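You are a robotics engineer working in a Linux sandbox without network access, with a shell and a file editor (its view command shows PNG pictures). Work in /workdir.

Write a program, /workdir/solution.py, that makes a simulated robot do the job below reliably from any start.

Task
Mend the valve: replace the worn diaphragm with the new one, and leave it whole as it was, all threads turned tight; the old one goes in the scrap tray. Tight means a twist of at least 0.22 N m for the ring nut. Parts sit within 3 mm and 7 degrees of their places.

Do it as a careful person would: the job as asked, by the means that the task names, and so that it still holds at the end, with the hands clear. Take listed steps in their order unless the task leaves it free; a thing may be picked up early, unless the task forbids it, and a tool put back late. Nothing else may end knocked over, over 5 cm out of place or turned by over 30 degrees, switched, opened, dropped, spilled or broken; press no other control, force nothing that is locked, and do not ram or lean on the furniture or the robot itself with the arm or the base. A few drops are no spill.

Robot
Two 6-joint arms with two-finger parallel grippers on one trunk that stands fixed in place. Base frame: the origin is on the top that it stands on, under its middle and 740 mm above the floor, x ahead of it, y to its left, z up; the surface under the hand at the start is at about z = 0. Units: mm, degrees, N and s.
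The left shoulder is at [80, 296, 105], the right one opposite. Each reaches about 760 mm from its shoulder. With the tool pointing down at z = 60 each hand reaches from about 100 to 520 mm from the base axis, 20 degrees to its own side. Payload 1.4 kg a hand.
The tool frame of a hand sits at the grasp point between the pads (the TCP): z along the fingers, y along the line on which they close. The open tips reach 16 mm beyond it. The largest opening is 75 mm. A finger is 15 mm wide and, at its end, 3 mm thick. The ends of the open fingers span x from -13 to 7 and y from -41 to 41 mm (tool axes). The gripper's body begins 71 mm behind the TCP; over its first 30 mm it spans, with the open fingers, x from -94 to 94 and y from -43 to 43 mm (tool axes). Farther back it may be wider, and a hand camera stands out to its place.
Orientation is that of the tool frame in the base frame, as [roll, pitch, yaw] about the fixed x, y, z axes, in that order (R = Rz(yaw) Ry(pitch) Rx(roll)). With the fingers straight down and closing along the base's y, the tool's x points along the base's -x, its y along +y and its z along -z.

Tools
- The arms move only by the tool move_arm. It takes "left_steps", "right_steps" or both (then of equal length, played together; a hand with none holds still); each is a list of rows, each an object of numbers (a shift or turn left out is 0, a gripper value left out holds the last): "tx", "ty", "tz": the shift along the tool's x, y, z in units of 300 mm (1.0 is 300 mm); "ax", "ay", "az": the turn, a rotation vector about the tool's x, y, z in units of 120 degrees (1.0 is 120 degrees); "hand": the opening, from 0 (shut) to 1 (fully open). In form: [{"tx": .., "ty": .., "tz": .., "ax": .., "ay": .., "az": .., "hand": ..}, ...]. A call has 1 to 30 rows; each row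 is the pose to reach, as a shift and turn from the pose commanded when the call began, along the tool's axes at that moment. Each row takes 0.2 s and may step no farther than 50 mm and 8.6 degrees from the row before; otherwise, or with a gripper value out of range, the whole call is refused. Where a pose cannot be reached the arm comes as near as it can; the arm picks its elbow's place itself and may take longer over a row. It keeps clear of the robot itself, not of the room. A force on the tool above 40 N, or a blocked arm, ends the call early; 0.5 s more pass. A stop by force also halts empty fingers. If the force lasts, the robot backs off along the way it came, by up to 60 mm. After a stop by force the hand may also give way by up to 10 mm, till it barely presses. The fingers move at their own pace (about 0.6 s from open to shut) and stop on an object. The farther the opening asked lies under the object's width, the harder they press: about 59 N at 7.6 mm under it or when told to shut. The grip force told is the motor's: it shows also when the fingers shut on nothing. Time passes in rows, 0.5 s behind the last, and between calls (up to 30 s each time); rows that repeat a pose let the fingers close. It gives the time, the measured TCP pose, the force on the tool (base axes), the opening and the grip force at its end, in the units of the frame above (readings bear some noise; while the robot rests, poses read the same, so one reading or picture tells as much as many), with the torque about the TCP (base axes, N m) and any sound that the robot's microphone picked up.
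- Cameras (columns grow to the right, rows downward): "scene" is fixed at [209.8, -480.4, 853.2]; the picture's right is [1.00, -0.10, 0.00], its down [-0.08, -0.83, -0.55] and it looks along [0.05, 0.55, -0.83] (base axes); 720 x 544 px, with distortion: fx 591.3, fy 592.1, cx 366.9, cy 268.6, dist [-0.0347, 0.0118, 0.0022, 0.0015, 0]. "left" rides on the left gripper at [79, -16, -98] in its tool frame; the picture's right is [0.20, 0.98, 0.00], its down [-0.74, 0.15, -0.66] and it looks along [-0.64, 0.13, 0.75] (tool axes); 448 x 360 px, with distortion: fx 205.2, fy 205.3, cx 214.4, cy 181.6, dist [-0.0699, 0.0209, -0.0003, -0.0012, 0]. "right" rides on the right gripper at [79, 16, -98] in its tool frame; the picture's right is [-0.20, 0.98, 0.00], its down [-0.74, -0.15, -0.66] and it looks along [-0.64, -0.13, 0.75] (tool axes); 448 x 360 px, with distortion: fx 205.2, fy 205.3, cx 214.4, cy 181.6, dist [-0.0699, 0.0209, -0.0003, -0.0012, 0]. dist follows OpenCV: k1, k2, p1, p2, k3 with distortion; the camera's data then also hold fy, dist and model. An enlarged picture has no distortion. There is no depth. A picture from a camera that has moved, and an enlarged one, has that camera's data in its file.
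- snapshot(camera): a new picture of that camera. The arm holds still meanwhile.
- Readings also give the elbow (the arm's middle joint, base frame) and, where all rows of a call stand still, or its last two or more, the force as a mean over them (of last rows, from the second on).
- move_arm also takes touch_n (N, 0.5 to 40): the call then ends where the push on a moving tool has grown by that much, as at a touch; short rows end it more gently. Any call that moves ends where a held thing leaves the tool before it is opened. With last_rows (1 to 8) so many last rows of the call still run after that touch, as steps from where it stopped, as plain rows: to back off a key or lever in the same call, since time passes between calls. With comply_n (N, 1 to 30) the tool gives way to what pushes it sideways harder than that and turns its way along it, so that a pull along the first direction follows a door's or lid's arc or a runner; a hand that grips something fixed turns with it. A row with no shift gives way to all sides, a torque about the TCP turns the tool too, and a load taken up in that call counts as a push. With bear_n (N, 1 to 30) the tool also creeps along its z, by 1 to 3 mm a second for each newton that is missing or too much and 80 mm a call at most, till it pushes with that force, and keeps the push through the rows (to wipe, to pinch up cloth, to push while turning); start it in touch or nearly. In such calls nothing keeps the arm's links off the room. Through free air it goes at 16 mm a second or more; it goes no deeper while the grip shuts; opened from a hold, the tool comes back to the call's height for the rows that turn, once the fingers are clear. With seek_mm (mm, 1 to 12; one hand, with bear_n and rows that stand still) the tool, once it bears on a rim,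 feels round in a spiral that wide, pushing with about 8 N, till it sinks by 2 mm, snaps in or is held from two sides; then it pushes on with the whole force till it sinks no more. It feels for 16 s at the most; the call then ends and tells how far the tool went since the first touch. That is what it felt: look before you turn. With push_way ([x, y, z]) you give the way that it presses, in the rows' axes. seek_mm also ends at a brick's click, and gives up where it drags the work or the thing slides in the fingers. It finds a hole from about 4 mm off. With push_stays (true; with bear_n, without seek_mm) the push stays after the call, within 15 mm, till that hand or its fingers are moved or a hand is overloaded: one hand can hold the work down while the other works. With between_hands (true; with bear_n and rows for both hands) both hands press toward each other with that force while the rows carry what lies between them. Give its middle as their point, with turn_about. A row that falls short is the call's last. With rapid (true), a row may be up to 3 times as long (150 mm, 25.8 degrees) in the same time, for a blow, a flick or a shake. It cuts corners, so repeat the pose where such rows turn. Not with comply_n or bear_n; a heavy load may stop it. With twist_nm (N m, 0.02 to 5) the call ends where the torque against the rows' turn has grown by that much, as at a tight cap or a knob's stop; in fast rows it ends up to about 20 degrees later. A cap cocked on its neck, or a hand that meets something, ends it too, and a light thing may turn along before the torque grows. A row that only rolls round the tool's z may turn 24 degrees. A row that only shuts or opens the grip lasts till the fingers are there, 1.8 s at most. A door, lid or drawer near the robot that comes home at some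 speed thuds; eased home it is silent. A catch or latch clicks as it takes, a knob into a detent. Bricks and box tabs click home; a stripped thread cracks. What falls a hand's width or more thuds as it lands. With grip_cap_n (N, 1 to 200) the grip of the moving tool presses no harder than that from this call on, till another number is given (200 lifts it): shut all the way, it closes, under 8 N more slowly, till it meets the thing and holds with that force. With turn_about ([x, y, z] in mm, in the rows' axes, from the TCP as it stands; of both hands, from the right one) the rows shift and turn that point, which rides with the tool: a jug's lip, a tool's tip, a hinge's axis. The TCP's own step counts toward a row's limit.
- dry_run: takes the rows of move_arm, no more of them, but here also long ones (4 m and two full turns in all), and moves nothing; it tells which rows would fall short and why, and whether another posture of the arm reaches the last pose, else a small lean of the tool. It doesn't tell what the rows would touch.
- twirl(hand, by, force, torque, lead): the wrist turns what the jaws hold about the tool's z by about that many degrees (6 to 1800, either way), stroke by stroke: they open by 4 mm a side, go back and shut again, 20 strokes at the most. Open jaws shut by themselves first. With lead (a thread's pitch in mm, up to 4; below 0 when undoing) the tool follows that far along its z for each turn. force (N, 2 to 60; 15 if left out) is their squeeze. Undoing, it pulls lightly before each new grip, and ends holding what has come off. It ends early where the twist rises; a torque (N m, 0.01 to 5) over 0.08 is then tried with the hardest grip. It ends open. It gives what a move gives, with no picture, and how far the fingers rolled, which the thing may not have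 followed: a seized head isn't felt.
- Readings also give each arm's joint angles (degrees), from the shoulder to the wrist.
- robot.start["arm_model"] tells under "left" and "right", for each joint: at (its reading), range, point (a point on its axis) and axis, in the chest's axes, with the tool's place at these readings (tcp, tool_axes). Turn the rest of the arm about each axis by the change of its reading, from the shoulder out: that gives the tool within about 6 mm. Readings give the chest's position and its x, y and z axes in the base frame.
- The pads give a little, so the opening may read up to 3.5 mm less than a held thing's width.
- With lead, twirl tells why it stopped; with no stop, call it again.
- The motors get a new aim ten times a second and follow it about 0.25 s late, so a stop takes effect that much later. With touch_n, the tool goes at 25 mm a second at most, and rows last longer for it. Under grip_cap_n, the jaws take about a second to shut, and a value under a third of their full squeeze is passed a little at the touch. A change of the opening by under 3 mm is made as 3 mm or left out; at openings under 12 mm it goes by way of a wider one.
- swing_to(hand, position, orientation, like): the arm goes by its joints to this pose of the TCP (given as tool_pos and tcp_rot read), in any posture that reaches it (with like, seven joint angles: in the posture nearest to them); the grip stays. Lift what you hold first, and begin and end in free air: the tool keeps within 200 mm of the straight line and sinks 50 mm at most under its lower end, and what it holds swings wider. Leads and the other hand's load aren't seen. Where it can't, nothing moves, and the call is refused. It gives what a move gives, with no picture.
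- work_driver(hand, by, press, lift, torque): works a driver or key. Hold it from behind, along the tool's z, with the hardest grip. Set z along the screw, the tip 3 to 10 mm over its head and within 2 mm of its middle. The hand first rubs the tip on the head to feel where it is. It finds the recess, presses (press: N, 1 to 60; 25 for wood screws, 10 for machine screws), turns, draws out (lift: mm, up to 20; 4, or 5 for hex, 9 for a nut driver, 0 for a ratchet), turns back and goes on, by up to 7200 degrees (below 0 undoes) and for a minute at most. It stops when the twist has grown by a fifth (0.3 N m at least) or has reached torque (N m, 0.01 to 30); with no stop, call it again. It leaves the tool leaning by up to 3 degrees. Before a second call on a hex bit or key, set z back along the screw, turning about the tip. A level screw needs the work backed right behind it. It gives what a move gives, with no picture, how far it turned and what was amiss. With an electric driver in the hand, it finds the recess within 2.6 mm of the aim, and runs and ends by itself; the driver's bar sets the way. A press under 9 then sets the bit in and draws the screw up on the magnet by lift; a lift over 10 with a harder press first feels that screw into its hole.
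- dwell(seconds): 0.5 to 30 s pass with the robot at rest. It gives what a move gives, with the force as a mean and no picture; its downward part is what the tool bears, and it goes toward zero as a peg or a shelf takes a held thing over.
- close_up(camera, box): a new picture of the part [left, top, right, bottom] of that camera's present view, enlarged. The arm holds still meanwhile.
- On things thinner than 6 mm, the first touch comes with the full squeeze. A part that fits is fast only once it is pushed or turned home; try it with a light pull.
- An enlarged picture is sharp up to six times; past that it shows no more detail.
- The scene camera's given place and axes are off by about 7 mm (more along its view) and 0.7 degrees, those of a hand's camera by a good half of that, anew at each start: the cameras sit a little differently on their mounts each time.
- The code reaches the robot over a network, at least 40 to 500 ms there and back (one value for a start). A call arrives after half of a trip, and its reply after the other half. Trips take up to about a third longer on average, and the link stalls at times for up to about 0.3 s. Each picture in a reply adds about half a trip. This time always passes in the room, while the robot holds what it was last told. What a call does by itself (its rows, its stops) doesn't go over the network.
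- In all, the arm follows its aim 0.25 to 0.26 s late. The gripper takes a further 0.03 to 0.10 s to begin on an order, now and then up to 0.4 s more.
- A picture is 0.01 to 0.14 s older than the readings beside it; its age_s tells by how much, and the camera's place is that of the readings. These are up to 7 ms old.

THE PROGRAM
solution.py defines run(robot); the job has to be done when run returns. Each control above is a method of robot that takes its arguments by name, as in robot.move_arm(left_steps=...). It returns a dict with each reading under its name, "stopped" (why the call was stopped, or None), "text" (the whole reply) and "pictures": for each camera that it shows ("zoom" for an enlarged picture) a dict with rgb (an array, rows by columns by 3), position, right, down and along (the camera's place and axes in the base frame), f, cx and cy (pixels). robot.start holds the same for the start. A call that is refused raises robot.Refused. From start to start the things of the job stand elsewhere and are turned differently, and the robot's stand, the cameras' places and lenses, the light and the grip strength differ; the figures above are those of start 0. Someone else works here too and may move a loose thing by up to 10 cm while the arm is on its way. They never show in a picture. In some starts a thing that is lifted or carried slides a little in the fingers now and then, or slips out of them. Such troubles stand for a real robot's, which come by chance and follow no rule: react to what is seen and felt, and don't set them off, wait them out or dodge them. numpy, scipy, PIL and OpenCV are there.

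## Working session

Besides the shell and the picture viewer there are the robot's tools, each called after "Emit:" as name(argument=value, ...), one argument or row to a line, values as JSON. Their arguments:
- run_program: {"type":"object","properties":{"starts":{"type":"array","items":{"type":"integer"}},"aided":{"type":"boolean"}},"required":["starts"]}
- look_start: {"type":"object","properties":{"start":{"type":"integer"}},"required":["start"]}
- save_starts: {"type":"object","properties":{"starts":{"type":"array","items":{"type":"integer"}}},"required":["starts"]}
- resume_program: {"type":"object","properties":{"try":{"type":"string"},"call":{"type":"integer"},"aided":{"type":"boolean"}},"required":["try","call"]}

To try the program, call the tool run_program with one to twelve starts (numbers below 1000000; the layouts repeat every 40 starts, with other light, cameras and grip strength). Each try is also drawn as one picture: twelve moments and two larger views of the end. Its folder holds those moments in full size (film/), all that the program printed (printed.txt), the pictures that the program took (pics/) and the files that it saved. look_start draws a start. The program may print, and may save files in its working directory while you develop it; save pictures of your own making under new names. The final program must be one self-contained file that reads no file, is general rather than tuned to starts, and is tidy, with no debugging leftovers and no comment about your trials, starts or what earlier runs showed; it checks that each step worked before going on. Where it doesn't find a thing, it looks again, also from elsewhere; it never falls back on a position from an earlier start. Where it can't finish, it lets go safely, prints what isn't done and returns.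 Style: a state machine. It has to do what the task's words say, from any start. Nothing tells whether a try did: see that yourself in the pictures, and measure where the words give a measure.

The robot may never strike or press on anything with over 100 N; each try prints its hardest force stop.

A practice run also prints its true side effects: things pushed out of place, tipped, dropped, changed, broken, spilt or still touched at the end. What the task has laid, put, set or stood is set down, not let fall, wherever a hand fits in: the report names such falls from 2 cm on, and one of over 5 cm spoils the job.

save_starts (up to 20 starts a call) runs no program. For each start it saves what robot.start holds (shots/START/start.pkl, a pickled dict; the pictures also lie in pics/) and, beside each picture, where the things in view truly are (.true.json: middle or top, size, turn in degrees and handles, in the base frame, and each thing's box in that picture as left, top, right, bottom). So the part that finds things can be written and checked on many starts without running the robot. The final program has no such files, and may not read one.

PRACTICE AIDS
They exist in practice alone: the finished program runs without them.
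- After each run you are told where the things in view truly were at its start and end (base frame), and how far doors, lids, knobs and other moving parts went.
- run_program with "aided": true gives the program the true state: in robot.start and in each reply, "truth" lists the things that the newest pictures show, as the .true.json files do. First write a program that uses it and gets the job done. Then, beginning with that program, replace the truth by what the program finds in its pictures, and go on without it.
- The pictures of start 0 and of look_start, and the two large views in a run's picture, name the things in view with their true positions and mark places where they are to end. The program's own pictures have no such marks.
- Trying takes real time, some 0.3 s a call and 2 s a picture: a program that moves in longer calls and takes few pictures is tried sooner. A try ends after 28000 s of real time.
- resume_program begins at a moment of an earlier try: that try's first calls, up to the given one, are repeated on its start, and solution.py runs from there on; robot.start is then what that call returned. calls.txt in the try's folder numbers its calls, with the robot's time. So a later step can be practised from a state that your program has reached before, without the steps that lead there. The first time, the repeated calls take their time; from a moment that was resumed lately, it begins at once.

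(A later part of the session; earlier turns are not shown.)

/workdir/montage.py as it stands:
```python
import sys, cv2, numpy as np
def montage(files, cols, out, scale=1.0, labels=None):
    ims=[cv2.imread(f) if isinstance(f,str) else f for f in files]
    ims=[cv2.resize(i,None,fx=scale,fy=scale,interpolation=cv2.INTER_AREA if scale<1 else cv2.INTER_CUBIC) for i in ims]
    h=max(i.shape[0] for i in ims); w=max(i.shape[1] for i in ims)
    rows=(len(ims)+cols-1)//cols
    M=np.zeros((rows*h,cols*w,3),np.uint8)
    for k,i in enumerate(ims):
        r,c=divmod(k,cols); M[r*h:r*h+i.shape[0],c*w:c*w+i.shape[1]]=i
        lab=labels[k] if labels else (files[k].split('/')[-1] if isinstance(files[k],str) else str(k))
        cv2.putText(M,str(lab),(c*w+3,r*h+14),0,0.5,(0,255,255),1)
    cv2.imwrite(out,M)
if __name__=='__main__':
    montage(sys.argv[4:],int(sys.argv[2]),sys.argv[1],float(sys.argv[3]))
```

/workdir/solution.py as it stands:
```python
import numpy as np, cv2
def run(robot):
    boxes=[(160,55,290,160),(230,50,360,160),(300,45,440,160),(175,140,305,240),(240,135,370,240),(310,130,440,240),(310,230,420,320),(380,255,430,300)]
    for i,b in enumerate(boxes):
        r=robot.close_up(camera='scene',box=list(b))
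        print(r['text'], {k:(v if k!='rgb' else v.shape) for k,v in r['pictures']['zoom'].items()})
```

View /workdir/view/m.png

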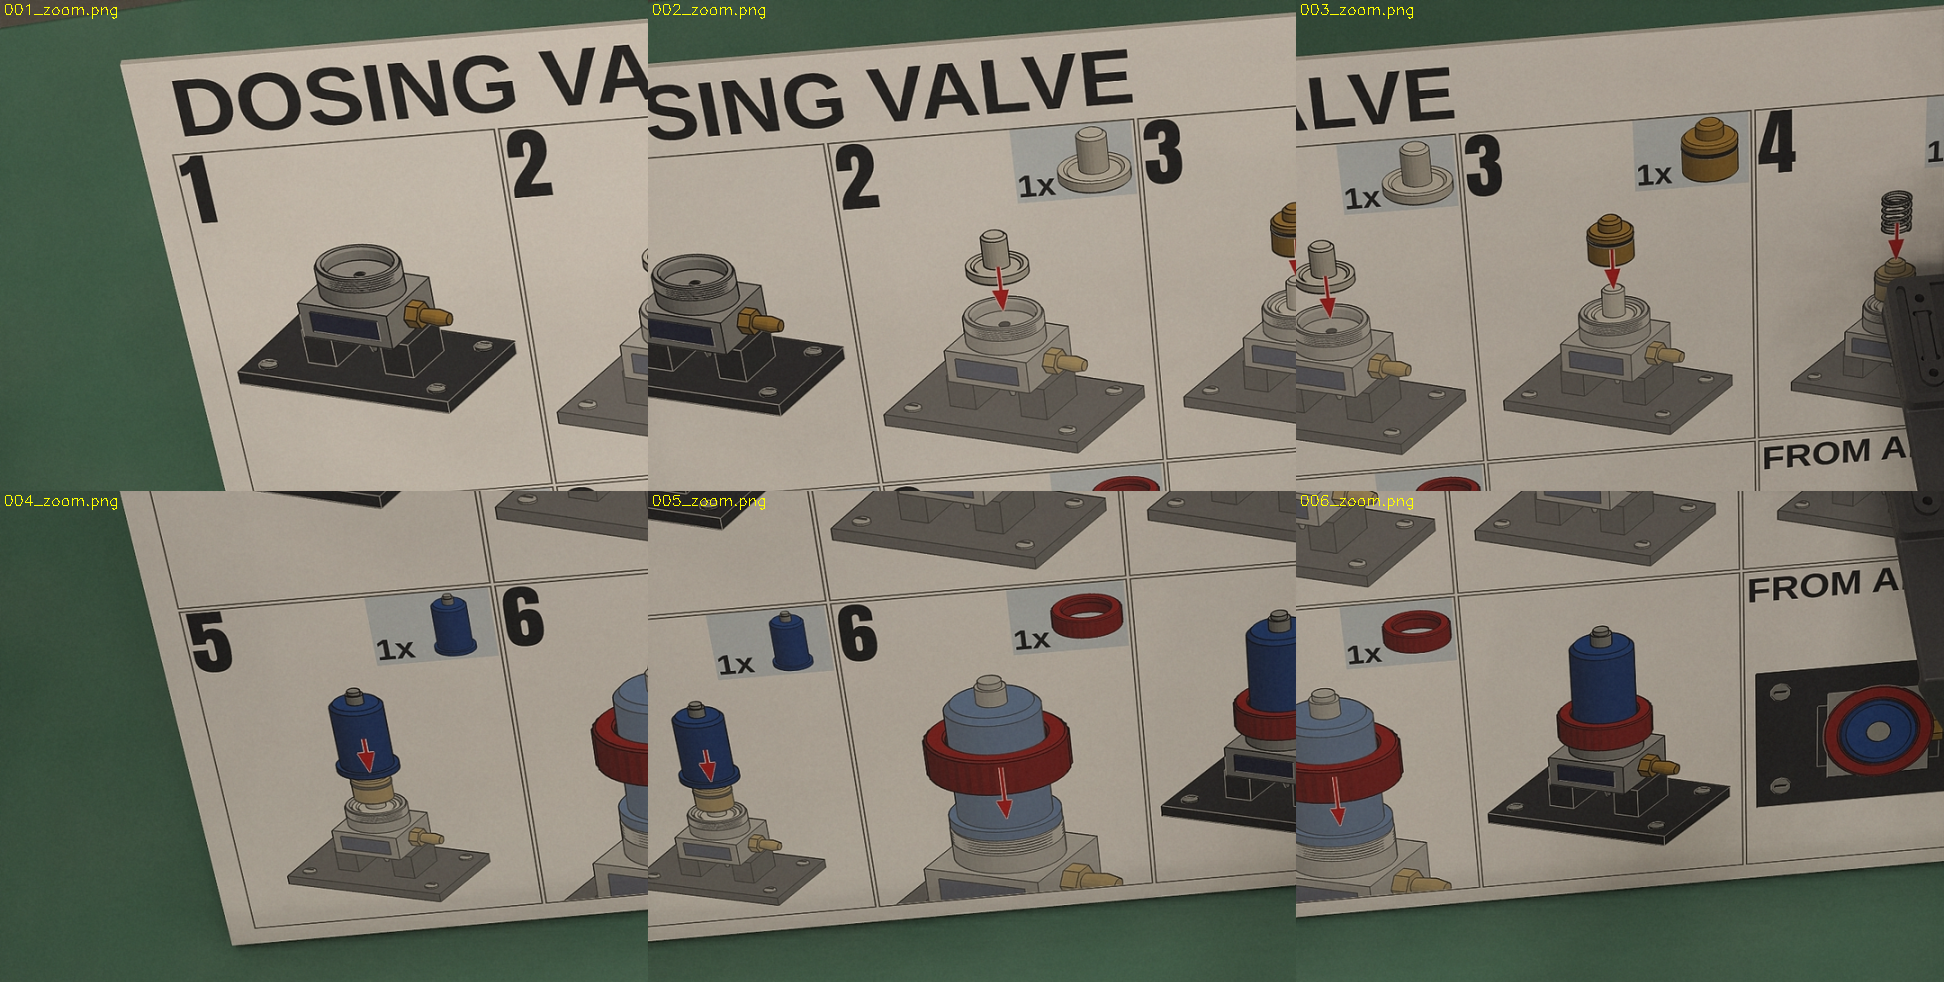

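View /workdir/view/m2.png

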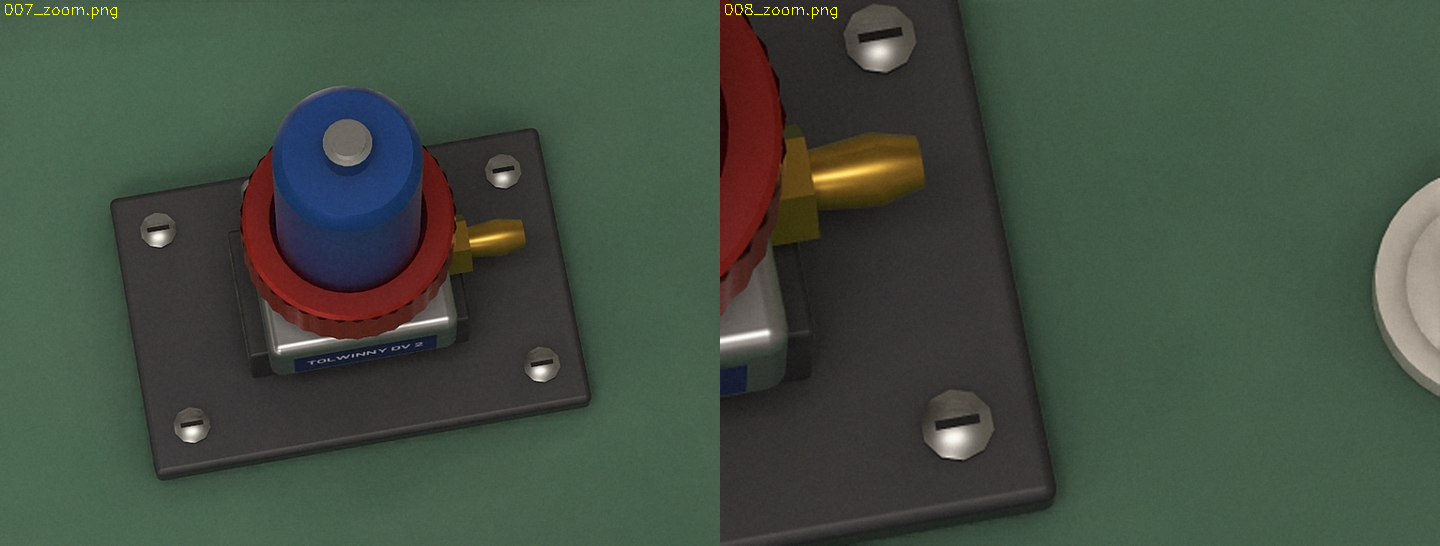

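```bash
cd /workdir; cat > kin.py <<'E'
import numpy as np, pickle
from scipy.spatial.transform import Rotation as Rot
class Kin:
    def __init__(s, m, chest):
        s.at=np.array(m['at']); s.rng=np.array(m['range']); s.p=np.array(m['point'])+chest; s.a=np.array(m['axis'])
        s.T0=np.eye(4); s.T0[:3,:3]=Rot.from_matrix(np.array(m['tool_axes']).T).as_matrix(); s.T0[:3,3]=np.array(m['tcp'])+chest
        s.J=[i for i in range(7) if np.linalg.norm(s.a[i])>0.5]
    def fk(s,q):
        T=np.eye(4); ax=[]
        for i in s.J:
            a=s.a[i]/np.linalg.norm(s.a[i])
            ax.append((T[:3,:3]@a, T[:3,:3]@s.p[i]+T[:3,3]))
            R=Rot.from_rotvec(a*np.radians(q[i]-s.at[i])).as_matrix()
            D=np.eye(4); D[:3,:3]=R; D[:3,3]=s.p[i]-R@s.p[i]
            T=T@D
        T=T@s.T0
        Jm=np.array([np.r_[np.cross(a,T[:3,3]-p),a] for a,p in ax]).T
        return T,Jm
    def ik(s,T,q0=None):
        q=np.array(s.at if q0 is None else q0,float)
        for it in range(100):
            C,J=s.fk(q)
            e=np.r_[T[:3,3]-C[:3,3],Rot.from_matrix(T[:3,:3]@C[:3,:3].T).as_rotvec()]
            W=np.array([1,1,1,200,200,200.])
            dq=np.linalg.solve((J.T*W**2)@J+25*np.eye(6),(J.T*W**2)@e)
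            dq*=min(1,0.3/max(1e-9,abs(dq).max()))
            q[s.J]+=np.degrees(dq)
            q[3]=max(q[3],12)
            if abs(dq).max()<1e-5: break
        ok=np.linalg.norm(e*W)<0.5
        margin=min(min(q[i]-s.rng[i,0],s.rng[i,1]-q[i]) for i in s.J)
        return q,ok,margin
def tool(p,az,lean):
    T=np.eye(4); T[:3,3]=p
    T[:3,:3]=(Rot.from_euler('z',az,degrees=True)*Rot.from_euler('y',-lean,degrees=True)).as_matrix()@np.diag([-1,1,-1.])
    return T
if __name__=='__main__':
    s=pickle.load(open('shots/10/start.pkl','rb'))
    K=Kin(s['arm_model']['right'],np.array(s['chest position']))
    for lean in (0,10,15,20,30):
        print('lean',lean)
        for z in (20,80,120,160,200,240):
            out=[]
            for r in (120,180,220,270,320,390,440,480,520,560,600):
                q,ok,m=K.ik(tool([60+r,-300,z],0,lean))
                out.append(f'{r}:{m:4.0f}' if ok else f'{r}:  --')
            print('  z',z,' '.join(out))
E
python3 kin.py
python3 - <<'E'
import json,numpy as np
for i in range(40):
    t={x['name']:np.array(x['centre'][:2]) for x in json.load(open(f'/workdir/shots/{i}/pics/000_scene.true.json'))['things'] if 'centre' in x}
    L=np.array([60,300]);R=np.array([60,-300])
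    print(i,'valve',t['ring nut'],'L/R', *[f"{n[:5]} {np.linalg.norm(t[n]-L):.0f}/{np.linalg.norm(t[n]-R):.0f} " for n in ('ring nut','new diaphragm','scrap tray')], 'dia-valve %.0f tray-valve %.0f'%(np.linalg.norm(t['new diaphragm']-t['ring nut']),np.linalg.norm(t['scrap tray']-t['ring nut'])))
E
```

```text
lean 0
  z 20 120:  30 180:  37 220:  37 270:  35 320:  32 390:  23 440:  12 480:  -- 520:  -- 560:  -- 600:  --
  z 80 120:  18 180:  22 220:  23 270:  22 320:  19 390:  10 440:  -5 480:  -- 520:  -- 560:  -- 600:  --
  z 120 120:   9 180:  13 220:  14 270:  13 320:  10 390:   0 440:  -- 480:  -- 520:  -- 560:  -- 600:  --
  z 160 120:  -0 180:   4 220:   5 270:   4 320:   0 390: -14 440:  -- 480:  -- 520:  -- 560:  -- 600:  --
  z 200 120:  -9 180:  -5 220:  -5 270:  -6 320: -10 390:  -- 440:  -- 480:  -- 520:  -- 560:  -- 600:  --
  z 240 120: -17 180: -15 220: -15 270: -17 320: -26 390:  -- 440:  -- 480:  -- 520:  -- 560:  -- 600:  --
lean 10
  z 20 120:  24 180:  33 220:  41 270:  46 320:  44 390:  38 440:  31 480:  22 520:  -- 560:  -- 600:  --
  z 80 120:  21 180:  28 220:  31 270:  32 320:  31 390:  25 440:  18 480:   5 520:  -- 560:  -- 600:  --
  z 120 120:  13 180:  19 220:  22 270:  23 320:  22 390:  16 440:   7 480:  -- 520:  -- 560:  -- 600:  --
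  z 160 120:   5 180:  10 220:  13 270:  14 320:  13 390:   6 440:  -- 480:  -- 520:  -- 560:  -- 600:  --
  z 200 120:  -3 180:   2 220:   4 270:   4 320:   3 390:  -7 440:  -- 480:  -- 520:  -- 560:  -- 600:  --
  z 240 120: -12 180:  -7 220:  -6 270:  -6 320:  -9 390:  -- 440:  -- 480:  -- 520:  -- 560:  -- 600:  --
lean 15
  z 20 120:  21 180:  30 220:  37 270:  47 320:  50 390:  45 440:  40 480:  33 520:  20 560:  -- 600:  --
  z 80 120:  23 180:  32 220:  35 270:  37 320:  37 390:  33 440:  27 480:  19 520:  -- 560:  -- 600:  --
  z 120 120:  15 180:  22 220:  26 270:  28 320:  28 390:  24 440:  17 480:   5 520:  -- 560:  -- 600:  --
  z 160 120:   7 180:  14 220:  17 270:  19 320:  19 390:  14 440:   5 480:  -- 520:  -- 560:  -- 600:  --
  z 200 120:  -1 180:   5 220:   8 270:  10 320:   9 390:   3 440:  -- 480:  -- 520:  -- 560:  -- 600:  --
  z 240 120:  -9 180:  -3 220:  -1 270:  -0 320:  -2 390: -18 440:  -- 480:  -- 520:  -- 560:  -- 600:  --
lean 20
  z 20 120:  19 180:  26 220:  32 270:  42 320:  53 390:  53 440:  48 480:  42 520:  34 560:  -- 600:  --
  z 80 120:  24 180:  35 220:  39 270:  42 320:  43 390:  40 440:  35 480:  29 520:  18 560:  -- 600:  --
  z 120 120:  16 180:  26 220:  30 270:  33 320:  34 390:  31 440:  26 480:  19 520:  -- 560:  -- 600:  --
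  z 160 120:   9 180:  17 220:  21 270:  24 320:  24 390:  22 440:  16 480:   3 520:  -- 560:  -- 600:  --
  z 200 120:   2 180:   9 220:  12 270:  15 320:  15 390:  11 440:   2 480:  -- 520:  -- 560:  -- 600:  --
  z 240 120:  -6 180:   1 220:   4 270:   5 320:   5 390:  -2 440:  -- 480:  -- 520:  -- 560:  -- 600:  --
lean 30
  z 20 120:  14 180:  18 220:  24 270:  32 320:  42 390:  59 440:  64 480:  60 520:  54 560:  46 600:  --
  z 80 120:  26 180:  31 220:  36 270:  43 320:  52 390:  55 440:  52 480:  48 520:  42 560:  32 600:  --
  z 120 120:  20 180:  32 220:  38 270:  43 320:  46 390:  46 440:  43 480:  39 520:  32 560:  -- 600:  --
  z 160 120:  14 180:  24 220:  29 270:  34 320:  37 390:  36 440:  34 480:  29 520:  19 560:  -- 600:  --
  z 200 120:   7 180:  16 220:  21 270:  25 320:  27 390:  27 440:  23 480:  17 520:  -- 560:  -- 600:  --
  z 240 120:   1 180:   9 220:  13 270:  16 320:  18 390:  16 440:  10 480:  -- 520:  -- 560:  -- 600:  --
0 valve [310. 100.] L/R ring  320/472  new d 271/578  scrap 614/318  dia-valve 117 tray-valve 335
1 valve [310. 100.] L/R ring  320/472  new d 413/290  scrap 544/275  dia-valve 186 tray-valve 284
2 valve [ 310. -150.] L/R ring  515/292  new d 671/366  scrap 839/358  dia-valve 161 tray-valve 335
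3 valve [ 260. -200.] L/R ring  539/224  new d 797/240  scrap 700/250  dia-valve 284 tray-valve 163
4 valve [310. 200.] L/R ring  269/559  new d 385/488  scrap 530/354  dia-valve 140 tray-valve 335
5 valve [ 310. -150.] L/R ring  515/292  new d 699/239  scrap 839/358  dia-valve 211 tray-valve 335
6 valve [ 160. -150.] L/R ring  461/180  new d 350/292  scrap 796/241  dia-valve 120 tray-valve 335
7 valve [310. 200.] L/R ring  269/559  new d 174/432  scrap 530/354  dia-valve 224 tray-valve 335
8 valve [310.   0.] L/R ring  391/391  new d 261/396  scrap 509/227  dia-valve 140 tray-valve 184
9 valve [ 210. -100.] L/R ring  427/250  new d 619/226  scrap 760/247  dia-valve 192 tray-valve 335
10 valve [ 310. -100.] L/R ring  472/320  new d 573/242  scrap 793/336  dia-valve 127 tray-valve 335
11 valve [310. 100.] L/R ring  320/472  new d 339/363  scrap 529/325  dia-valve 110 tray-valve 248
12 valve [310. 200.] L/R ring  269/559  new d 267/386  scrap 530/354  dia-valve 183 tray-valve 335
13 valve [ 310. -200.] L/R ring  559/269  new d 466/201  scrap 663/198  dia-valve 131 tray-valve 145
14 valve [310. 100.] L/R ring  320/472  new d 333/287  scrap 478/392  dia-valve 211 tray-valve 173
15 valve [ 260. -200.] L/R ring  539/224  new d 652/158  scrap 675/287  dia-valve 142 tray-valve 141
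16 valve [310. 100.] L/R ring  320/472  new d 516/352  scrap 437/271  dia-valve 225 tray-valve 210
17 valve [ 260. -200.] L/R ring  539/224  new d 747/287  scrap 870/347  dia-valve 208 tray-valve 335
18 valve [ 260. -200.] L/R ring  539/224  new d 721/261  scrap 708/166  dia-valve 184 tray-valve 205
19 valve [ 310. -150.] L/R ring  515/292  new d 784/266  scrap 646/336  dia-valve 305 tray-valve 132
20 valve [310. 200.] L/R ring  269/559  new d 368/451  scrap 530/354  dia-valve 145 tray-valve 335
21 valve [ 210. -100.] L/R ring  427/250  new d 546/106  scrap 760/247  dia-valve 153 tray-valve 335
22 valve [310. 100.] L/R ring  320/472  new d 450/205  scrap 482/344  dia-valve 268 tray-valve 197
23 valve [ 310. -200.] L/R ring  559/269  new d 782/352  scrap 742/233  dia-valve 224 tray-valve 219
24 valve [310. 200.] L/R ring  269/559  new d 267/356  scrap 436/287  dia-valve 228 tray-valve 295
25 valve [310. 100.] L/R ring  320/472  new d 485/443  scrap 512/223  dia-valve 168 tray-valve 284
26 valve [ 310. -150.] L/R ring  515/292  new d 513/194  scrap 697/272  dia-valve 99 tray-valve 194
27 valve [ 310. -150.] L/R ring  515/292  new d 718/309  scrap 839/358  dia-valve 207 tray-valve 335
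28 valve [ 260. -100.] L/R ring  447/283  new d 643/287  scrap 775/291  dia-valve 196 tray-valve 335
29 valve [310. 200.] L/R ring  269/559  new d 268/415  scrap 403/275  dia-valve 148 tray-valve 288
30 valve [310. 200.] L/R ring  269/559  new d 308/407  scrap 530/354  dia-valve 153 tray-valve 335
31 valve [310. 200.] L/R ring  269/559  new d 396/274  scrap 289/377  dia-valve 287 tray-valve 185
32 valve [ 310. -150.] L/R ring  515/292  new d 815/352  scrap 686/302  dia-valve 308 tray-valve 174
33 valve [310. 100.] L/R ring  320/472  new d 373/549  scrap 614/318  dia-valve 92 tray-valve 335
34 valve [310. 200.] L/R ring  269/559  new d 349/409  scrap 530/354  dia-valve 163 tray-valve 335
35 valve [ 210. -150.] L/R ring  474/212  new d 400/208  scrap 673/217  dia-valve 116 tray-valve 199
36 valve [310. 100.] L/R ring  320/472  new d 256/418  scrap 614/318  dia-valve 103 tray-valve 335
37 valve [310. 100.] L/R ring  320/472  new d 412/266  scrap 512/322  dia-valve 206 tray-valve 233
38 valve [ 310. -150.] L/R ring  515/292  new d 490/380  scrap 691/248  dia-valve 92 tray-valve 196
39 valve [310. 200.] L/R ring  269/559  new d 278/420  scrap 530/354  dia-valve 140 tray-valve 335
```

```bash
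cd /workdir; cat > lib0.py <<'E'
import numpy as np, cv2, json, time, pickle
from scipy.spatial.transform import Rotation as Rot
BASE={'left':np.array([60,300.]),'right':np.array([60,-300.])}
def pose(p,R):
    T=np.eye(4);T[:3,:3]=R;T[:3,3]=p;return T
def tool(p,az,lean,roll=0):
    return pose(p,(Rot.from_euler('z',az,degrees=True)*Rot.from_euler('y',-lean,degrees=True)*Rot.from_euler('z',roll,degrees=True)).as_matrix()@np.diag([-1,1,-1.]))
def azim(h,p):
    d=np.array(p[:2])-BASE[h]; return np.degrees(np.arctan2(d[1],d[0]))
class Arm:
    def __init__(s,robot,h):
        s.r=robot;s.h=h;s.last=robot.start;s.log=[];s.cmd=s.T()
    def T(s):
        return pose(s.last[s.h+'_tool_pos'],Rot.from_euler('xyz',s.last[s.h+'_tcp_rot'],degrees=True).as_matrix())
    def note(s,tag,r):
        h=s.h
        s.last=r
        print(f"[{r['time']:.1f}] {tag}: pos {r[h+'_tool_pos']} rot {r[h+'_tcp_rot']} F {r[h+'_ft_force']} M {r[h+'_torque']} w {r[h+'_gripper_width']} g {r[h+'_finger_force']} q {r[h+'_joint angles']} stop {r['stopped']} pics {list(r.get('pictures',{}))}")
        ex=[l for l in r['text'].split('\n') if not l.startswith(('time','left_','right_','chest'))]
        if ex: print('    ',ex)
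    def rows(s,A,B,hand=None,step=30,astep=6,hold=0,n=None):
        dp=A[:3,:3].T@(B[:3,3]-A[:3,3]); rv=Rot.from_matrix(A[:3,:3].T@B[:3,:3]).as_rotvec(degrees=True)
        n=n or max(1,int(np.ceil(max(np.linalg.norm(dp)/step,np.linalg.norm(rv)/astep))))
        out=[]
        for k in list(range(1,n+1))+[n]*hold:
            f=k/n; d=dict(zip(('tx','ty','tz','ax','ay','az'),map(float,np.r_[dp*f/300,rv*f/120])))
            if hand is not None:d['hand']=hand
            out.append(d)
        return out
    def go(s,B,hand=None,step=30,astep=6,hold=0,tag='go',n=None,**kw):
        r=s.r.move_arm(**{s.h+'_steps':s.rows(s.cmd,B,hand,step,astep,hold,n)},**kw)
        s.cmd=B.copy(); s.note(tag+' cmd %s'%np.round(B[:3,3],1),r); return r
    def err(s,B):
        A=s.T(); return B[:3,3]-A[:3,3],Rot.from_matrix(B[:3,:3]@A[:3,:3].T).as_rotvec(degrees=True)
    def fix(s,B,n=2,**kw):
        for i in range(n):
            dp,rv=s.err(B)
            s.go(pose(s.cmd[:3,3]+dp,Rot.from_rotvec(rv,degrees=True).as_matrix()@s.cmd[:3,:3]),tag='fix',**kw)
            print('     err',*[np.round(x,2) for x in s.err(B)])
    def shift(s,d,**kw):
        B=s.cmd.copy();B[:3,3]+=d;return s.go(B,**kw)
def project(c,P):
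    P=np.atleast_2d(P)-np.array(c['position']); R=np.array([c['right'],c['down'],c['along']]); X=P@R.T
    x,y=X[:,0]/X[:,2],X[:,1]/X[:,2]
    if 'dist' in c:
        k1,k2,p1,p2,k3=c['dist'];r2=x*x+y*y;k=1+k1*r2+k2*r2*r2+k3*r2**3
        x,y=x*k+2*p1*x*y+p2*(r2+2*x*x),y*k+p1*(r2+2*y*y)+2*p2*x*y
    return np.c_[c['f']*x+c['cx'],c.get('fy',c['f'])*y+c['cy']]
def zoom_on(robot,name,cam,P,margin=0.1):
    uv=project(cam,P);lo,hi=uv.min(0),uv.max(0);m=(hi-lo).max()*margin
    H,W=cam['rgb'].shape[:2]
    box=[max(0,lo[0]-m),max(0,lo[1]-m),min(W,hi[0]+m),min(H,hi[1]+m)]
    r=robot.close_up(camera=name,box=[int(round(b)) for b in box]); return r['pictures']['zoom']
def cube(c,r,z0,z1):
    return np.array([[c[0]+a*r,c[1]+b*r,z] for a in(-1,1) for b in(-1,1) for z in(z0,z1)])
E
cat > main.py <<'E'
def run(robot):
    h='right';a=Arm(robot,h);V=np.array([310,-100.]);az=azim(h,V)
    u=np.array([np.cos(np.radians(az)),np.sin(np.radians(az)),0])
    t0=time.time()
    p=a.T()[:3,3]
    a.go(tool([340,-295,200],0,18))
    B=tool([V[0],V[1],200],az,15)
    a.go(B); print(a.err(B)); a.fix(B,4)
    print('t',time.time()-t0)
    r=robot.snapshot(camera=h); print(r.keys(), r['text']); cam=r['pictures'][h]
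    zoom_on(robot,h,cam,cube(V,50,0,144),0.05)
    sc=robot.start['pictures']['scene']
    zoom_on(robot,'scene',sc,cube(V,60,0,250),0.05)
    print('t',time.time()-t0)
    for d in ([1,0,0],[0,1,0],[0,0,1]):
        for k in range(5): a.shift(np.array(d)*2.)
        for k in range(8): a.shift(-np.array(d)*2.)
        for k in range(3): a.shift(np.array(d)*2.)
    print('t',time.time()-t0)
E
cat lib0.py main.py > solution.py
```

```text
(no output)
```

Emit:
run_program(
  starts=[10],
  aided=true,
)

```text
start 10: the program ran to its end; ended at 43 s after 57 calls; force stops 0; side effects: none; picture: runs/004_start10/film.png
truly, at the start (base frame, mm): new diaphragm middle [290.0, -225.0, 13.0], turned 112.0 degrees; air cylinder middle [310.0, -100.0, 107.0], turned -90.0 degrees; ring nut middle [310.0, -100.0, 72.0], turned -90.0 degrees; scrap tray top [370.0, -430.0, 4.0], turned -90.0 degrees; scrap tray middle [370.0, -430.0, 16.0], turned -90.0 degrees; leaflet middle [513.0, -94.0, 133.0], turned -95.0 degrees
truly, at the end (base frame, mm): new diaphragm middle [290.0, -225.0, 13.0], turned 112.0 degrees; air cylinder middle [310.0, -100.0, 107.0], turned -90.0 degrees; ring nut middle [310.0, -100.0, 72.0], turned -90.0 degrees; scrap tray top [370.0, -430.0, 4.0], turned -90.0 degrees; leaflet middle [513.0, -94.0, 133.0], turned -95.0 degrees; scrap tray middle [370.0, -430.0, 16.0], turned -90.0 degrees
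307.7, -101.8, 203.2] rot [-180.0, 14.3, -140.9] F [0.1, 0.2, 1.6] M [-0.03, 0.0, 0.02] w 75.1 g 0.0 q [38.6, 9.1, 0.0, 75.9, 80.7, 89.9, -0.4] stop None pics []
     ["right joints allow a turn about the tool's z of: [120.0, -120.0]"]
[37.9] go cmd [ 307.5 -100.5  198. ]: pos [307.8, -102.2, 199.9] rot [-180.0, 14.0, -140.9] F [1.7, 2.3, 3.9] M [-0.07, 0.03, -0.04] w 75.1 g 0.0 q [38.6, 9.1, 0.0, 76.7, 80.2, 89.9, -0.4] stop None pics []
     ["right joints allow a turn about the tool's z of: [120.0, -120.0]"]
[38.7] go cmd [ 307.5 -100.5  196. ]: pos [308.2, -101.9, 197.1] rot [-180.0, 14.0, -140.9] F [2.4, 0.4, 2.8] M [-0.08, 0.04, 0.0] w 75.1 g 0.1 q [38.6, 9.0, 0.0, 77.4, 79.6, 89.9, -0.4] stop None pics []
     ["right joints allow a turn about the tool's z of: [120.0, -120.0]"]
[39.4] go cmd [ 307.5 -100.5  194. ]: pos [308.4, -101.3, 195.8] rot [-180.0, 14.0, -140.9] F [1.8, -0.1, 1.6] M [-0.07, 0.03, 0.05] w 75.1 g 0.1 q [38.7, 9.1, 0.0, 77.7, 79.3, 89.9, -0.4] stop None pics []
     ["right joints allow a turn about the tool's z of: [120.0, -120.0]"]
[40.2] go cmd [ 307.5 -100.5  192. ]: pos [307.9, -101.4, 193.2] rot [180.0, 13.7, -140.9] F [2.1, 1.3, 2.2] M [0.01, 0.06, 0.0] w 75.1 g 0.1 q [38.7, 9.0, 0.0, 78.3, 78.9, 89.9, -0.4] stop None pics []
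     ["right joints allow a turn about the tool's z of: [120.0, -120.0]"]
[41.0] go cmd [ 307.5 -100.5  190. ]: pos [308.2, -101.7, 188.1] rot [-180.0, 13.4, -140.9] F [3.1, 1.9, 1.0] M [-0.04, 0.07, 0.01] w 75.1 g 0.1 q [38.6, 9.0, 0.0, 79.5, 78.1, 89.9, -0.4] stop None pics []
     ["right joints allow a turn about the tool's z of: [120.0, -120.0]"]
[41.7] go cmd [ 307.5 -100.5  192. ]: pos [308.0, -101.4, 188.2] rot [-180.0, 13.4, -140.9] F [1.0, 1.3, -0.9] M [-0.06, 0.04, 0.02] w 75.1 g 0.0 q [38.7, 9.0, 0.0, 79.5, 78.1, 89.9, -0.4] stop None pics []
     ["right joints allow a turn about the tool's z of: [120.0, -120.0]"]
[42.5] go cmd [ 307.5 -100.5  194. ]: pos [308.1, -101.8, 189.9] rot [-180.0, 13.5, -140.9] F [-1.1, -0.2, -1.3] M [0.04, -0.06, 0.02] w 75.1 g 0.1 q [38.7, 9.0, 0.0, 79.1, 78.4, 89.9, -0.4] stop None pics []
     ["right joints allow a turn about the tool's z of: [120.0, -120.0]"]
[43.3] go cmd [ 307.5 -100.5  196. ]: pos [307.9, -101.9, 190.8] rot [-180.0, 13.5, -140.9] F [-0.4, -1.1, -2.4] M [0.03, -0.02, 0.01] w 75.1 g 0.0 q [38.7, 9.0, 0.0, 78.9, 78.6, 89.9, -0.4] stop None pics []
     ["right joints allow a turn about the tool's z of: [120.0, -120.0]"]
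t 61.5216760635376
```

```bash
cd /workdir; ls runs runs/*/pics | tail -40
```

```text
003_start10
004_start10

runs/003_start10/pics:
000_left.json
000_left.png
000_right.json
000_right.png
000_scene.json
000_scene.png
001_zoom.json
001_zoom.png
002_zoom.json
002_zoom.png
003_zoom.json
003_zoom.png
004_zoom.json
004_zoom.png
005_zoom.json
005_zoom.png
006_zoom.json
006_zoom.png
007_zoom.json
007_zoom.png
008_zoom.json
008_zoom.png

runs/004_start10/pics:
000_left.json
000_left.png
000_right.json
000_right.png
000_scene.json
000_scene.png
008_right.json
008_right.png
009_zoom.json
009_zoom.png
010_zoom.json
010_zoom.png
```

```bash
cd /workdir; grep -v "joints allow" runs/004_start10/printed.txt | cut -c1-230 | sed 's/stop None pics \[\]//' | head -62; python3 montage.py view/m.png 3 0.9 runs/004_start10/pics/008_right.png runs/004_start10/pics/0*zoom.png
```

```text
[1.4] go cmd [ 340. -295.  200.]: pos [342.1, -296.3, 199.1] rot [179.7, 17.7, 179.9] F [2.4, 0.5, 3.4] M [0.02, 0.08, -0.03] w 75.1 g 0.1 q [0.5, -2.3, 0.0, 89.3, 75.3, 89.9, 0.6] 
[3.3] go cmd [ 310. -100.  200.]: pos [311.3, -100.5, 201.3] rot [-180.0, 15.4, -142.0] F [-5.5, -2.8, -5.2] M [0.03, -0.08, -0.07] w 75.1 g 0.1 q [38.5, 8.7, 0.0, 76.9, 79.1, 90.2, 0.5] 
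(array([-1.3,  0.5, -1.3]), array([-0.24807679,  0.31378285,  0.65980557]))
[4.1] fix cmd [308.7 -99.5 198.7]: pos [310.8, -99.2, 201.7] rot [-179.9, 15.4, -141.5] F [-1.8, -1.6, -1.3] M [0.03, -0.03, -0.09] w 75.1 g 0.1 q [38.8, 8.8, 0.0, 76.8, 79.1, 90.2, 0.2] 
     err [-0.8 -0.8 -1.7] [-0.17  0.37  0.19]
[4.9] fix cmd [ 307.9 -100.3  197. ]: pos [310.9, -99.4, 201.6] rot [179.9, 15.4, -141.0] F [1.3, -0.2, 1.2] M [-0.03, -0.03, -0.03] w 75.1 g 0.0 q [38.6, 8.7, 0.0, 76.8, 79.1, 89.8, -0.3] 
     err [-0.9 -0.6 -1.6] [-0.33  0.25 -0.37]
[5.6] fix cmd [ 307.  -100.9  195.4]: pos [309.5, -100.4, 199.4] rot [-180.0, 14.8, -141.1] F [-0.7, -0.2, 0.1] M [0.05, -0.07, 0.04] w 75.1 g 0.1 q [38.7, 8.8, 0.0, 77.2, 79.2, 89.9, -0.3] 
     err [0.5 0.4 0.6] [ 0.13 -0.16 -0.24]
[6.4] fix cmd [ 307.5 -100.5  196. ]: pos [309.1, -99.9, 199.5] rot [-180.0, 14.9, -141.0] F [1.3, -0.1, 0.3] M [-0.04, -0.02, 0.02] w 75.1 g 0.0 q [38.8, 8.8, 0.0, 77.2, 79.2, 89.9, -0.3] 
     err [ 0.9 -0.1  0.5] [ 0.06 -0.08 -0.34]
t 8.853310346603394
dict_keys(['stopped', 'text', 'taken', 'truth', 'pictures']) taken
t 12.119864225387573
[7.4] go cmd [ 309.5 -100.5  196. ]: pos [309.7, -100.5, 199.3] rot [180.0, 14.8, -141.1] F [-1.4, -0.8, -0.7] M [0.0, -0.05, -0.01] w 75.1 g 0.1 q [38.6, 8.8, 0.0, 77.2, 79.2, 89.9, -0.3] 
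[8.2] go cmd [ 311.5 -100.5  196. ]: pos [310.5, -101.2, 198.4] rot [180.0, 14.7, -141.2] F [-1.2, -1.3, -0.4] M [0.01, -0.03, -0.09] w 75.1 g 0.1 q [38.5, 8.9, 0.0, 77.2, 79.1, 89.9, -0.3] 
[8.9] go cmd [ 313.5 -100.5  196. ]: pos [311.4, -101.4, 196.4] rot [-180.0, 14.3, -141.1] F [-4.4, -4.0, -5.0] M [-0.04, -0.05, -0.01] w 75.1 g 0.1 q [38.3, 9.4, 0.0, 77.2, 79.2, 89.9, -0.5] 
[9.7] go cmd [ 315.5 -100.5  196. ]: pos [314.6, -101.1, 196.3] rot [-179.9, 14.4, -141.1] F [-2.8, -2.8, -2.6] M [-0.02, -0.04, -0.04] w 75.1 g 0.1 q [38.1, 9.9, 0.0, 76.6, 79.2, 89.9, -0.8] 
[10.5] go cmd [ 317.5 -100.5  196. ]: pos [316.8, -100.8, 196.2] rot [-179.9, 14.4, -141.2] F [-3.1, -0.9, -2.7] M [0.03, -0.07, -0.05] w 75.1 g 0.1 q [37.9, 10.3, 0.0, 76.1, 79.2, 89.9, -0.9] 
[11.2] go cmd [ 315.5 -100.5  196. ]: pos [316.7, -100.7, 196.3] rot [-179.9, 14.4, -141.2] F [-1.1, -0.2, -0.8] M [-0.03, -0.03, 0.0] w 75.1 g 0.0 q [37.9, 10.3, 0.0, 76.1, 79.2, 89.9, -0.9] 
[12.0] go cmd [ 313.5 -100.5  196. ]: pos [316.4, -100.0, 196.5] rot [-179.9, 14.4, -141.1] F [0.2, 1.9, 2.0] M [-0.02, -0.05, 0.01] w 75.1 g 0.1 q [38.0, 10.3, 0.0, 76.1, 79.2, 89.9, -0.9] 
[12.8] go cmd [ 311.5 -100.5  196. ]: pos [315.3, -99.6, 196.1] rot [-179.9, 14.3, -141.0] F [3.3, 1.5, 1.7] M [0.01, 0.0, 0.03] w 75.1 g 0.0 q [38.2, 10.2, 0.0, 76.2, 79.2, 89.9, -0.8] 
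[13.5] go cmd [ 309.5 -100.5  196. ]: pos [313.6, -99.8, 194.6] rot [-179.9, 14.0, -140.9] F [5.6, 2.1, 4.0] M [0.01, -0.05, 0.04] w 75.1 g 0.1 q [38.3, 10.2, 0.0, 76.6, 79.2, 89.9, -0.7] 
[14.3] go cmd [ 307.5 -100.5  196. ]: pos [311.7, -100.0, 194.2] rot [-179.9, 13.8, -140.9] F [4.7, 3.8, 3.6] M [-0.02, -0.01, 0.02] w 75.1 g 0.0 q [38.5, 9.8, 0.0, 77.1, 79.2, 89.9, -0.6] 
[15.0] go cmd [ 305.5 -100.5  196. ]: pos [309.4, -100.2, 194.6] rot [-180.0, 13.9, -140.9] F [3.2, 0.8, 1.6] M [0.03, 0.01, 0.04] w 75.1 g 0.1 q [38.7, 9.4, 0.0, 77.5, 79.2, 89.9, -0.4] 
[15.8] go cmd [ 303.5 -100.5  196. ]: pos [307.2, -100.1, 194.7] rot [-180.0, 13.8, -140.9] F [3.1, 1.9, 2.0] M [-0.03, -0.02, 0.05] w 75.1 g 0.0 q [39.0, 9.1, 0.0, 77.9, 79.2, 89.9, -0.2] 
[16.6] go cmd [ 301.5 -100.5  196. ]: pos [304.4, -99.8, 194.8] rot [179.9, 13.8, -140.9] F [3.2, 1.5, 1.4] M [0.0, 0.0, 0.03] w 75.1 g 0.1 q [39.3, 8.7, 0.0, 78.3, 79.2, 89.9, 0.1] 
[17.3] go cmd [ 303.5 -100.5  196. ]: pos [304.6, -99.8, 194.7] rot [179.9, 13.8, -140.9] F [-0.3, -0.8, -0.6] M [0.02, 0.01, 0.05] w 75.1 g 0.1 q [39.2, 8.7, 0.0, 78.3, 79.2, 89.9, 0.1] 
[18.1] go cmd [ 305.5 -100.5  196. ]: pos [305.1, -100.3, 194.8] rot [179.9, 13.8, -141.0] F [-1.1, 0.6, -1.8] M [0.02, 0.03, 0.01] w 75.1 g 0.1 q [39.1, 8.7, 0.0, 78.3, 79.2, 89.9, 0.1] 
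[18.9] go cmd [ 307.5 -100.5  196. ]: pos [306.1, -100.8, 194.9] rot [179.9, 13.8, -141.1] F [-3.1, -2.3, -2.7] M [0.0, -0.02, -0.01] w 75.1 g 0.1 q [38.9, 8.8, 0.0, 78.2, 79.2, 89.9, 0.0] 
[19.6] go cmd [307.5 -98.5 196. ]: pos [305.4, -99.6, 195.2] rot [179.9, 13.9, -140.9] F [-3.1, -3.1, -4.8] M [-0.02, -0.01, 0.0] w 75.1 g 0.0 q [39.2, 8.8, 0.0, 78.1, 79.2, 89.9, 0.1] 
[20.4] go cmd [307.5 -96.5 196. ]: pos [306.1, -98.4, 196.1] rot [179.9, 14.1, -141.0] F [-2.0, -3.9, -3.4] M [0.03, 0.0, 0.07] w 75.1 g 0.0 q [39.3, 8.9, 0.0, 77.7, 79.2, 89.9, 0.2] 
[21.1] go cmd [307.5 -94.5 196. ]: pos [306.2, -96.4, 196.4] rot [179.9, 14.2, -140.9] F [-1.8, -2.2, -2.3] M [-0.01, -0.05, 0.02] w 75.1 g 0.0 q [39.5, 9.2, 0.0, 77.4, 79.2, 90.0, 0.4] 
[21.9] go cmd [307.5 -92.5 196. ]: pos [307.4, -94.3, 196.4] rot [179.8, 14.3, -140.9] F [0.6, -0.6, -0.6] M [0.02, 0.01, 0.04] w 75.1 g 0.1 q [39.7, 9.6, 0.0, 76.9, 79.2, 90.0, 0.6] 
[22.7] go cmd [307.5 -90.5 196. ]: pos [307.5, -92.9, 196.7] rot [179.8, 14.4, -140.9] F [-2.7, -2.9, -3.4] M [0.05, -0.03, 0.04] w 75.1 g 0.0 q [39.8, 9.8, 0.0, 76.6, 79.2, 90.0, 0.7] 
[23.4] go cmd [307.5 -92.5 196. ]: pos [308.3, -93.9, 196.9] rot [179.8, 14.4, -141.1] F [-0.8, -0.8, -2.5] M [0.06, -0.06, -0.03] w 75.1 g 0.0 q [39.6, 9.8, 0.0, 76.6, 79.2, 89.9, 0.6] 
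[24.2] go cmd [307.5 -94.5 196. ]: pos [308.3, -93.9, 196.9] rot [179.8, 14.4, -141.1] F [0.6, -0.3, 0.2] M [0.04, 0.03, 0.0] w 75.1 g 0.1 q [39.6, 9.8, 0.0, 76.6, 79.2, 89.9, 0.6] 
[24.9] go cmd [307.5 -96.5 196. ]: pos [308.7, -94.4, 196.9] rot [179.8, 14.4, -141.1] F [1.0, 1.1, 1.0] M [0.04, -0.04, -0.01] w 75.1 g 0.0 q [39.5, 9.7, 0.0, 76.7, 79.2, 89.9, 0.6] 
[25.7] go cmd [307.5 -98.5 196. ]: pos [307.9, -96.0, 195.5] rot [179.8, 14.1, -141.2] F [1.5, 3.5, 2.3] M [0.02, -0.03, -0.04] w 75.1 g 0.0 q [39.4, 9.6, 0.0, 77.1, 79.2, 89.9, 0.5] 
[26.5] go cmd [ 307.5 -100.5  196. ]: pos [308.0, -97.8, 194.6] rot [179.8, 13.9, -141.2] F [1.9, 2.8, 2.2] M [-0.01, 0.01, -0.06] w 75.1 g 0.0 q [39.1, 9.5, 0.0, 77.4, 79.2, 89.9, 0.3] 
[27.2] go cmd [ 307.5 -102.5  196. ]: pos [307.5, -101.0, 193.7] rot [179.9, 13.6, -141.2] F [2.5, 3.9, 3.2] M [-0.05, 0.02, -0.05] w 75.1 g 0.0 q [38.8, 9.2, 0.0, 78.0, 79.2, 89.9, -0.1] 
[28.0] go cmd [ 307.5 -104.5  196. ]: pos [307.6, -102.3, 194.6] rot [180.0, 13.8, -141.2] F [1.6, 3.6, 1.6] M [0.02, 0.03, -0.07] w 75.1 g 0.0 q [38.6, 8.9, 0.0, 78.1, 79.2, 89.9, -0.2] 
[28.8] go cmd [ 307.5 -106.5  196. ]: pos [307.8, -105.0, 194.8] rot [180.0, 13.8, -141.2] F [3.0, 3.3, 1.6] M [-0.01, -0.02, -0.05] w 75.1 g 0.0 q [38.2, 8.5, 0.0, 78.5, 79.2, 89.9, -0.6] 
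[29.5] go cmd [ 307.5 -104.5  196. ]: pos [307.5, -104.6, 194.6] rot [-180.0, 13.7, -141.1] F [-1.5, -0.3, -3.1] M [0.0, 0.0, 0.0] w 75.1 g 0.1 q [38.3, 8.6, 0.0, 78.5, 79.2, 89.9, -0.6] 
[30.3] go cmd [ 307.5 -102.5  196. ]: pos [307.1, -104.0, 195.1] rot [180.0, 13.8, -141.0] F [-2.8, -1.5, -2.3] M [-0.01, -0.06, 0.03] w 75.1 g 0.2 q [38.5, 8.6, 0.0, 78.4, 79.2, 89.9, -0.5] 
[31.1] go cmd [ 307.5 -100.5  196. ]: pos [308.0, -102.7, 196.7] rot [-180.0, 14.2, -140.9] F [-2.2, -2.5, -1.5] M [0.03, -0.04, 0.02] w 75.1 g 0.1 q [38.5, 8.6, 0.0, 78.0, 79.2, 89.9, -0.5] 
[31.8] go cmd [ 307.5 -100.5  198. ]: pos [307.9, -102.8, 197.5] rot [-180.0, 14.2, -140.9] F [-1.2, -3.3, -2.8] M [0.02, -0.07, 0.02] w 75.1 g 0.1 q [38.5, 8.6, 0.0, 77.8, 79.4, 89.9, -0.5] 
[32.6] go cmd [ 307.5 -100.5  200. ]: pos [308.6, -102.2, 201.0] rot [180.0, 14.6, -140.9] F [-2.7, -2.4, -3.1] M [0.0, -0.07, 0.03] w 75.1 g 0.1 q [38.5, 8.7, 0.0, 76.9, 79.8, 89.9, -0.5] 
[33.3] go cmd [ 307.5 -100.5  202. ]: pos [307.8, -101.8, 201.1] rot [180.0, 14.5, -140.9] F [2.1, -0.5, -0.2] M [0.06, -0.03, 0.06] w 75.1 g 0.0 q [38.6, 8.7, 0.0, 76.9, 79.9, 89.9, -0.4] 
[34.1] go cmd [ 307.5 -100.5  204. ]: pos [308.3, -101.6, 203.2] rot [180.0, 14.5, -140.9] F [-1.9, -3.1, -2.8] M [-0.01, -0.04, 0.05] w 75.1 g 0.1 q [38.6, 9.0, 0.0, 76.0, 80.5, 89.9, -0.4] 
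[34.9] go cmd [ 307.5 -100.5  206. ]: pos [308.0, -101.8, 205.3] rot [180.0, 14.5, -140.9] F [-4.0, -3.9, -4.6] M [0.01, -0.07, 0.05] w 75.1 g 0.1 q [38.7, 9.1, 0.0, 75.4, 81.0, 89.9, -0.4] 
[35.6] go cmd [ 307.5 -100.5  204. ]: pos [308.0, -101.8, 205.4] rot [180.0, 14.5, -140.9] F [-1.2, -1.9, -0.1] M [0.04, -0.02, 0.01] w 75.1 g 0.0 q [38.7, 9.1, 0.0, 75.4, 81.0, 89.9, -0.4] 
[36.4] go cmd [ 307.5 -100.5  202. ]: pos [308.0, -101.8, 205.3] rot [180.0, 14.5, -140.9] F [0.5, -0.1, 1.7] M [-0.07, 0.02, 0.02] w 75.1 g 0.0 q [38.7, 9.1, 0.0, 75.4, 81.0, 89.9, -0.4] 
[37.1] go cmd [ 307.5 -100.5  200. ]: pos [307.7, -101.8, 203.2] rot [-180.0, 14.3, -140.9] F [0.1, 0.2, 1.6] M [-0.03, 0.0, 0.02] w 75.1 g 0.0 q [38.6, 9.1, 0.0, 75.9, 80.7, 89.9, -0.4] 
[37.9] go cmd [ 307.5 -100.5  198. ]: pos [307.8, -102.2, 199.9] rot [-180.0, 14.0, -140.9] F [1.7, 2.3, 3.9] M [-0.07, 0.03, -0.04] w 75.1 g 0.0 q [38.6, 9.1, 0.0, 76.7, 80.2, 89.9, -0.4] 
[38.7] go cmd [ 307.5 -100.5  196. ]: pos [308.2, -101.9, 197.1] rot [-180.0, 14.0, -140.9] F [2.4, 0.4, 2.8] M [-0.08, 0.04, 0.0] w 75.1 g 0.1 q [38.6, 9.0, 0.0, 77.4, 79.6, 89.9, -0.4] 
[39.4] go cmd [ 307.5 -100.5  194. ]: pos [308.4, -101.3, 195.8] rot [-180.0, 14.0, -140.9] F [1.8, -0.1, 1.6] M [-0.07, 0.03, 0.05] w 75.1 g 0.1 q [38.7, 9.1, 0.0, 77.7, 79.3, 89.9, -0.4] 
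[40.2] go cmd [ 307.5 -100.5  192. ]: pos [307.9, -101.4, 193.2] rot [180.0, 13.7, -140.9] F [2.1, 1.3, 2.2] M [0.01, 0.06, 0.0] w 75.1 g 0.1 q [38.7, 9.0, 0.0, 78.3, 78.9, 89.9, -0.4] 
[41.0] go cmd [ 307.5 -100.5  190. ]: pos [308.2, -101.7, 188.1] rot [-180.0, 13.4, -140.9] F [3.1, 1.9, 1.0] M [-0.04, 0.07, 0.01] w 75.1 g 0.1 q [38.6, 9.0, 0.0, 79.5, 78.1, 89.9, -0.4] 
[41.7] go cmd [ 307.5 -100.5  192. ]: pos [308.0, -101.4, 188.2] rot [-180.0, 13.4, -140.9] F [1.0, 1.3, -0.9] M [-0.06, 0.04, 0.02] w 75.1 g 0.0 q [38.7, 9.0, 0.0, 79.5, 78.1, 89.9, -0.4] 
[42.5] go cmd [ 307.5 -100.5  194. ]: pos [308.1, -101.8, 189.9] rot [-180.0, 13.5, -140.9] F [-1.1, -0.2, -1.3] M [0.04, -0.06, 0.02] w 75.1 g 0.1 q [38.7, 9.0, 0.0, 79.1, 78.4, 89.9, -0.4] 
[43.3] go cmd [ 307.5 -100.5  196. ]: pos [307.9, -101.9, 190.8] rot [-180.0, 13.5, -140.9] F [-0.4, -1.1, -2.4] M [0.03, -0.02, 0.01] w 75.1 g 0.0 q [38.7, 9.0, 0.0, 78.9, 78.6, 89.9, -0.4] 
```

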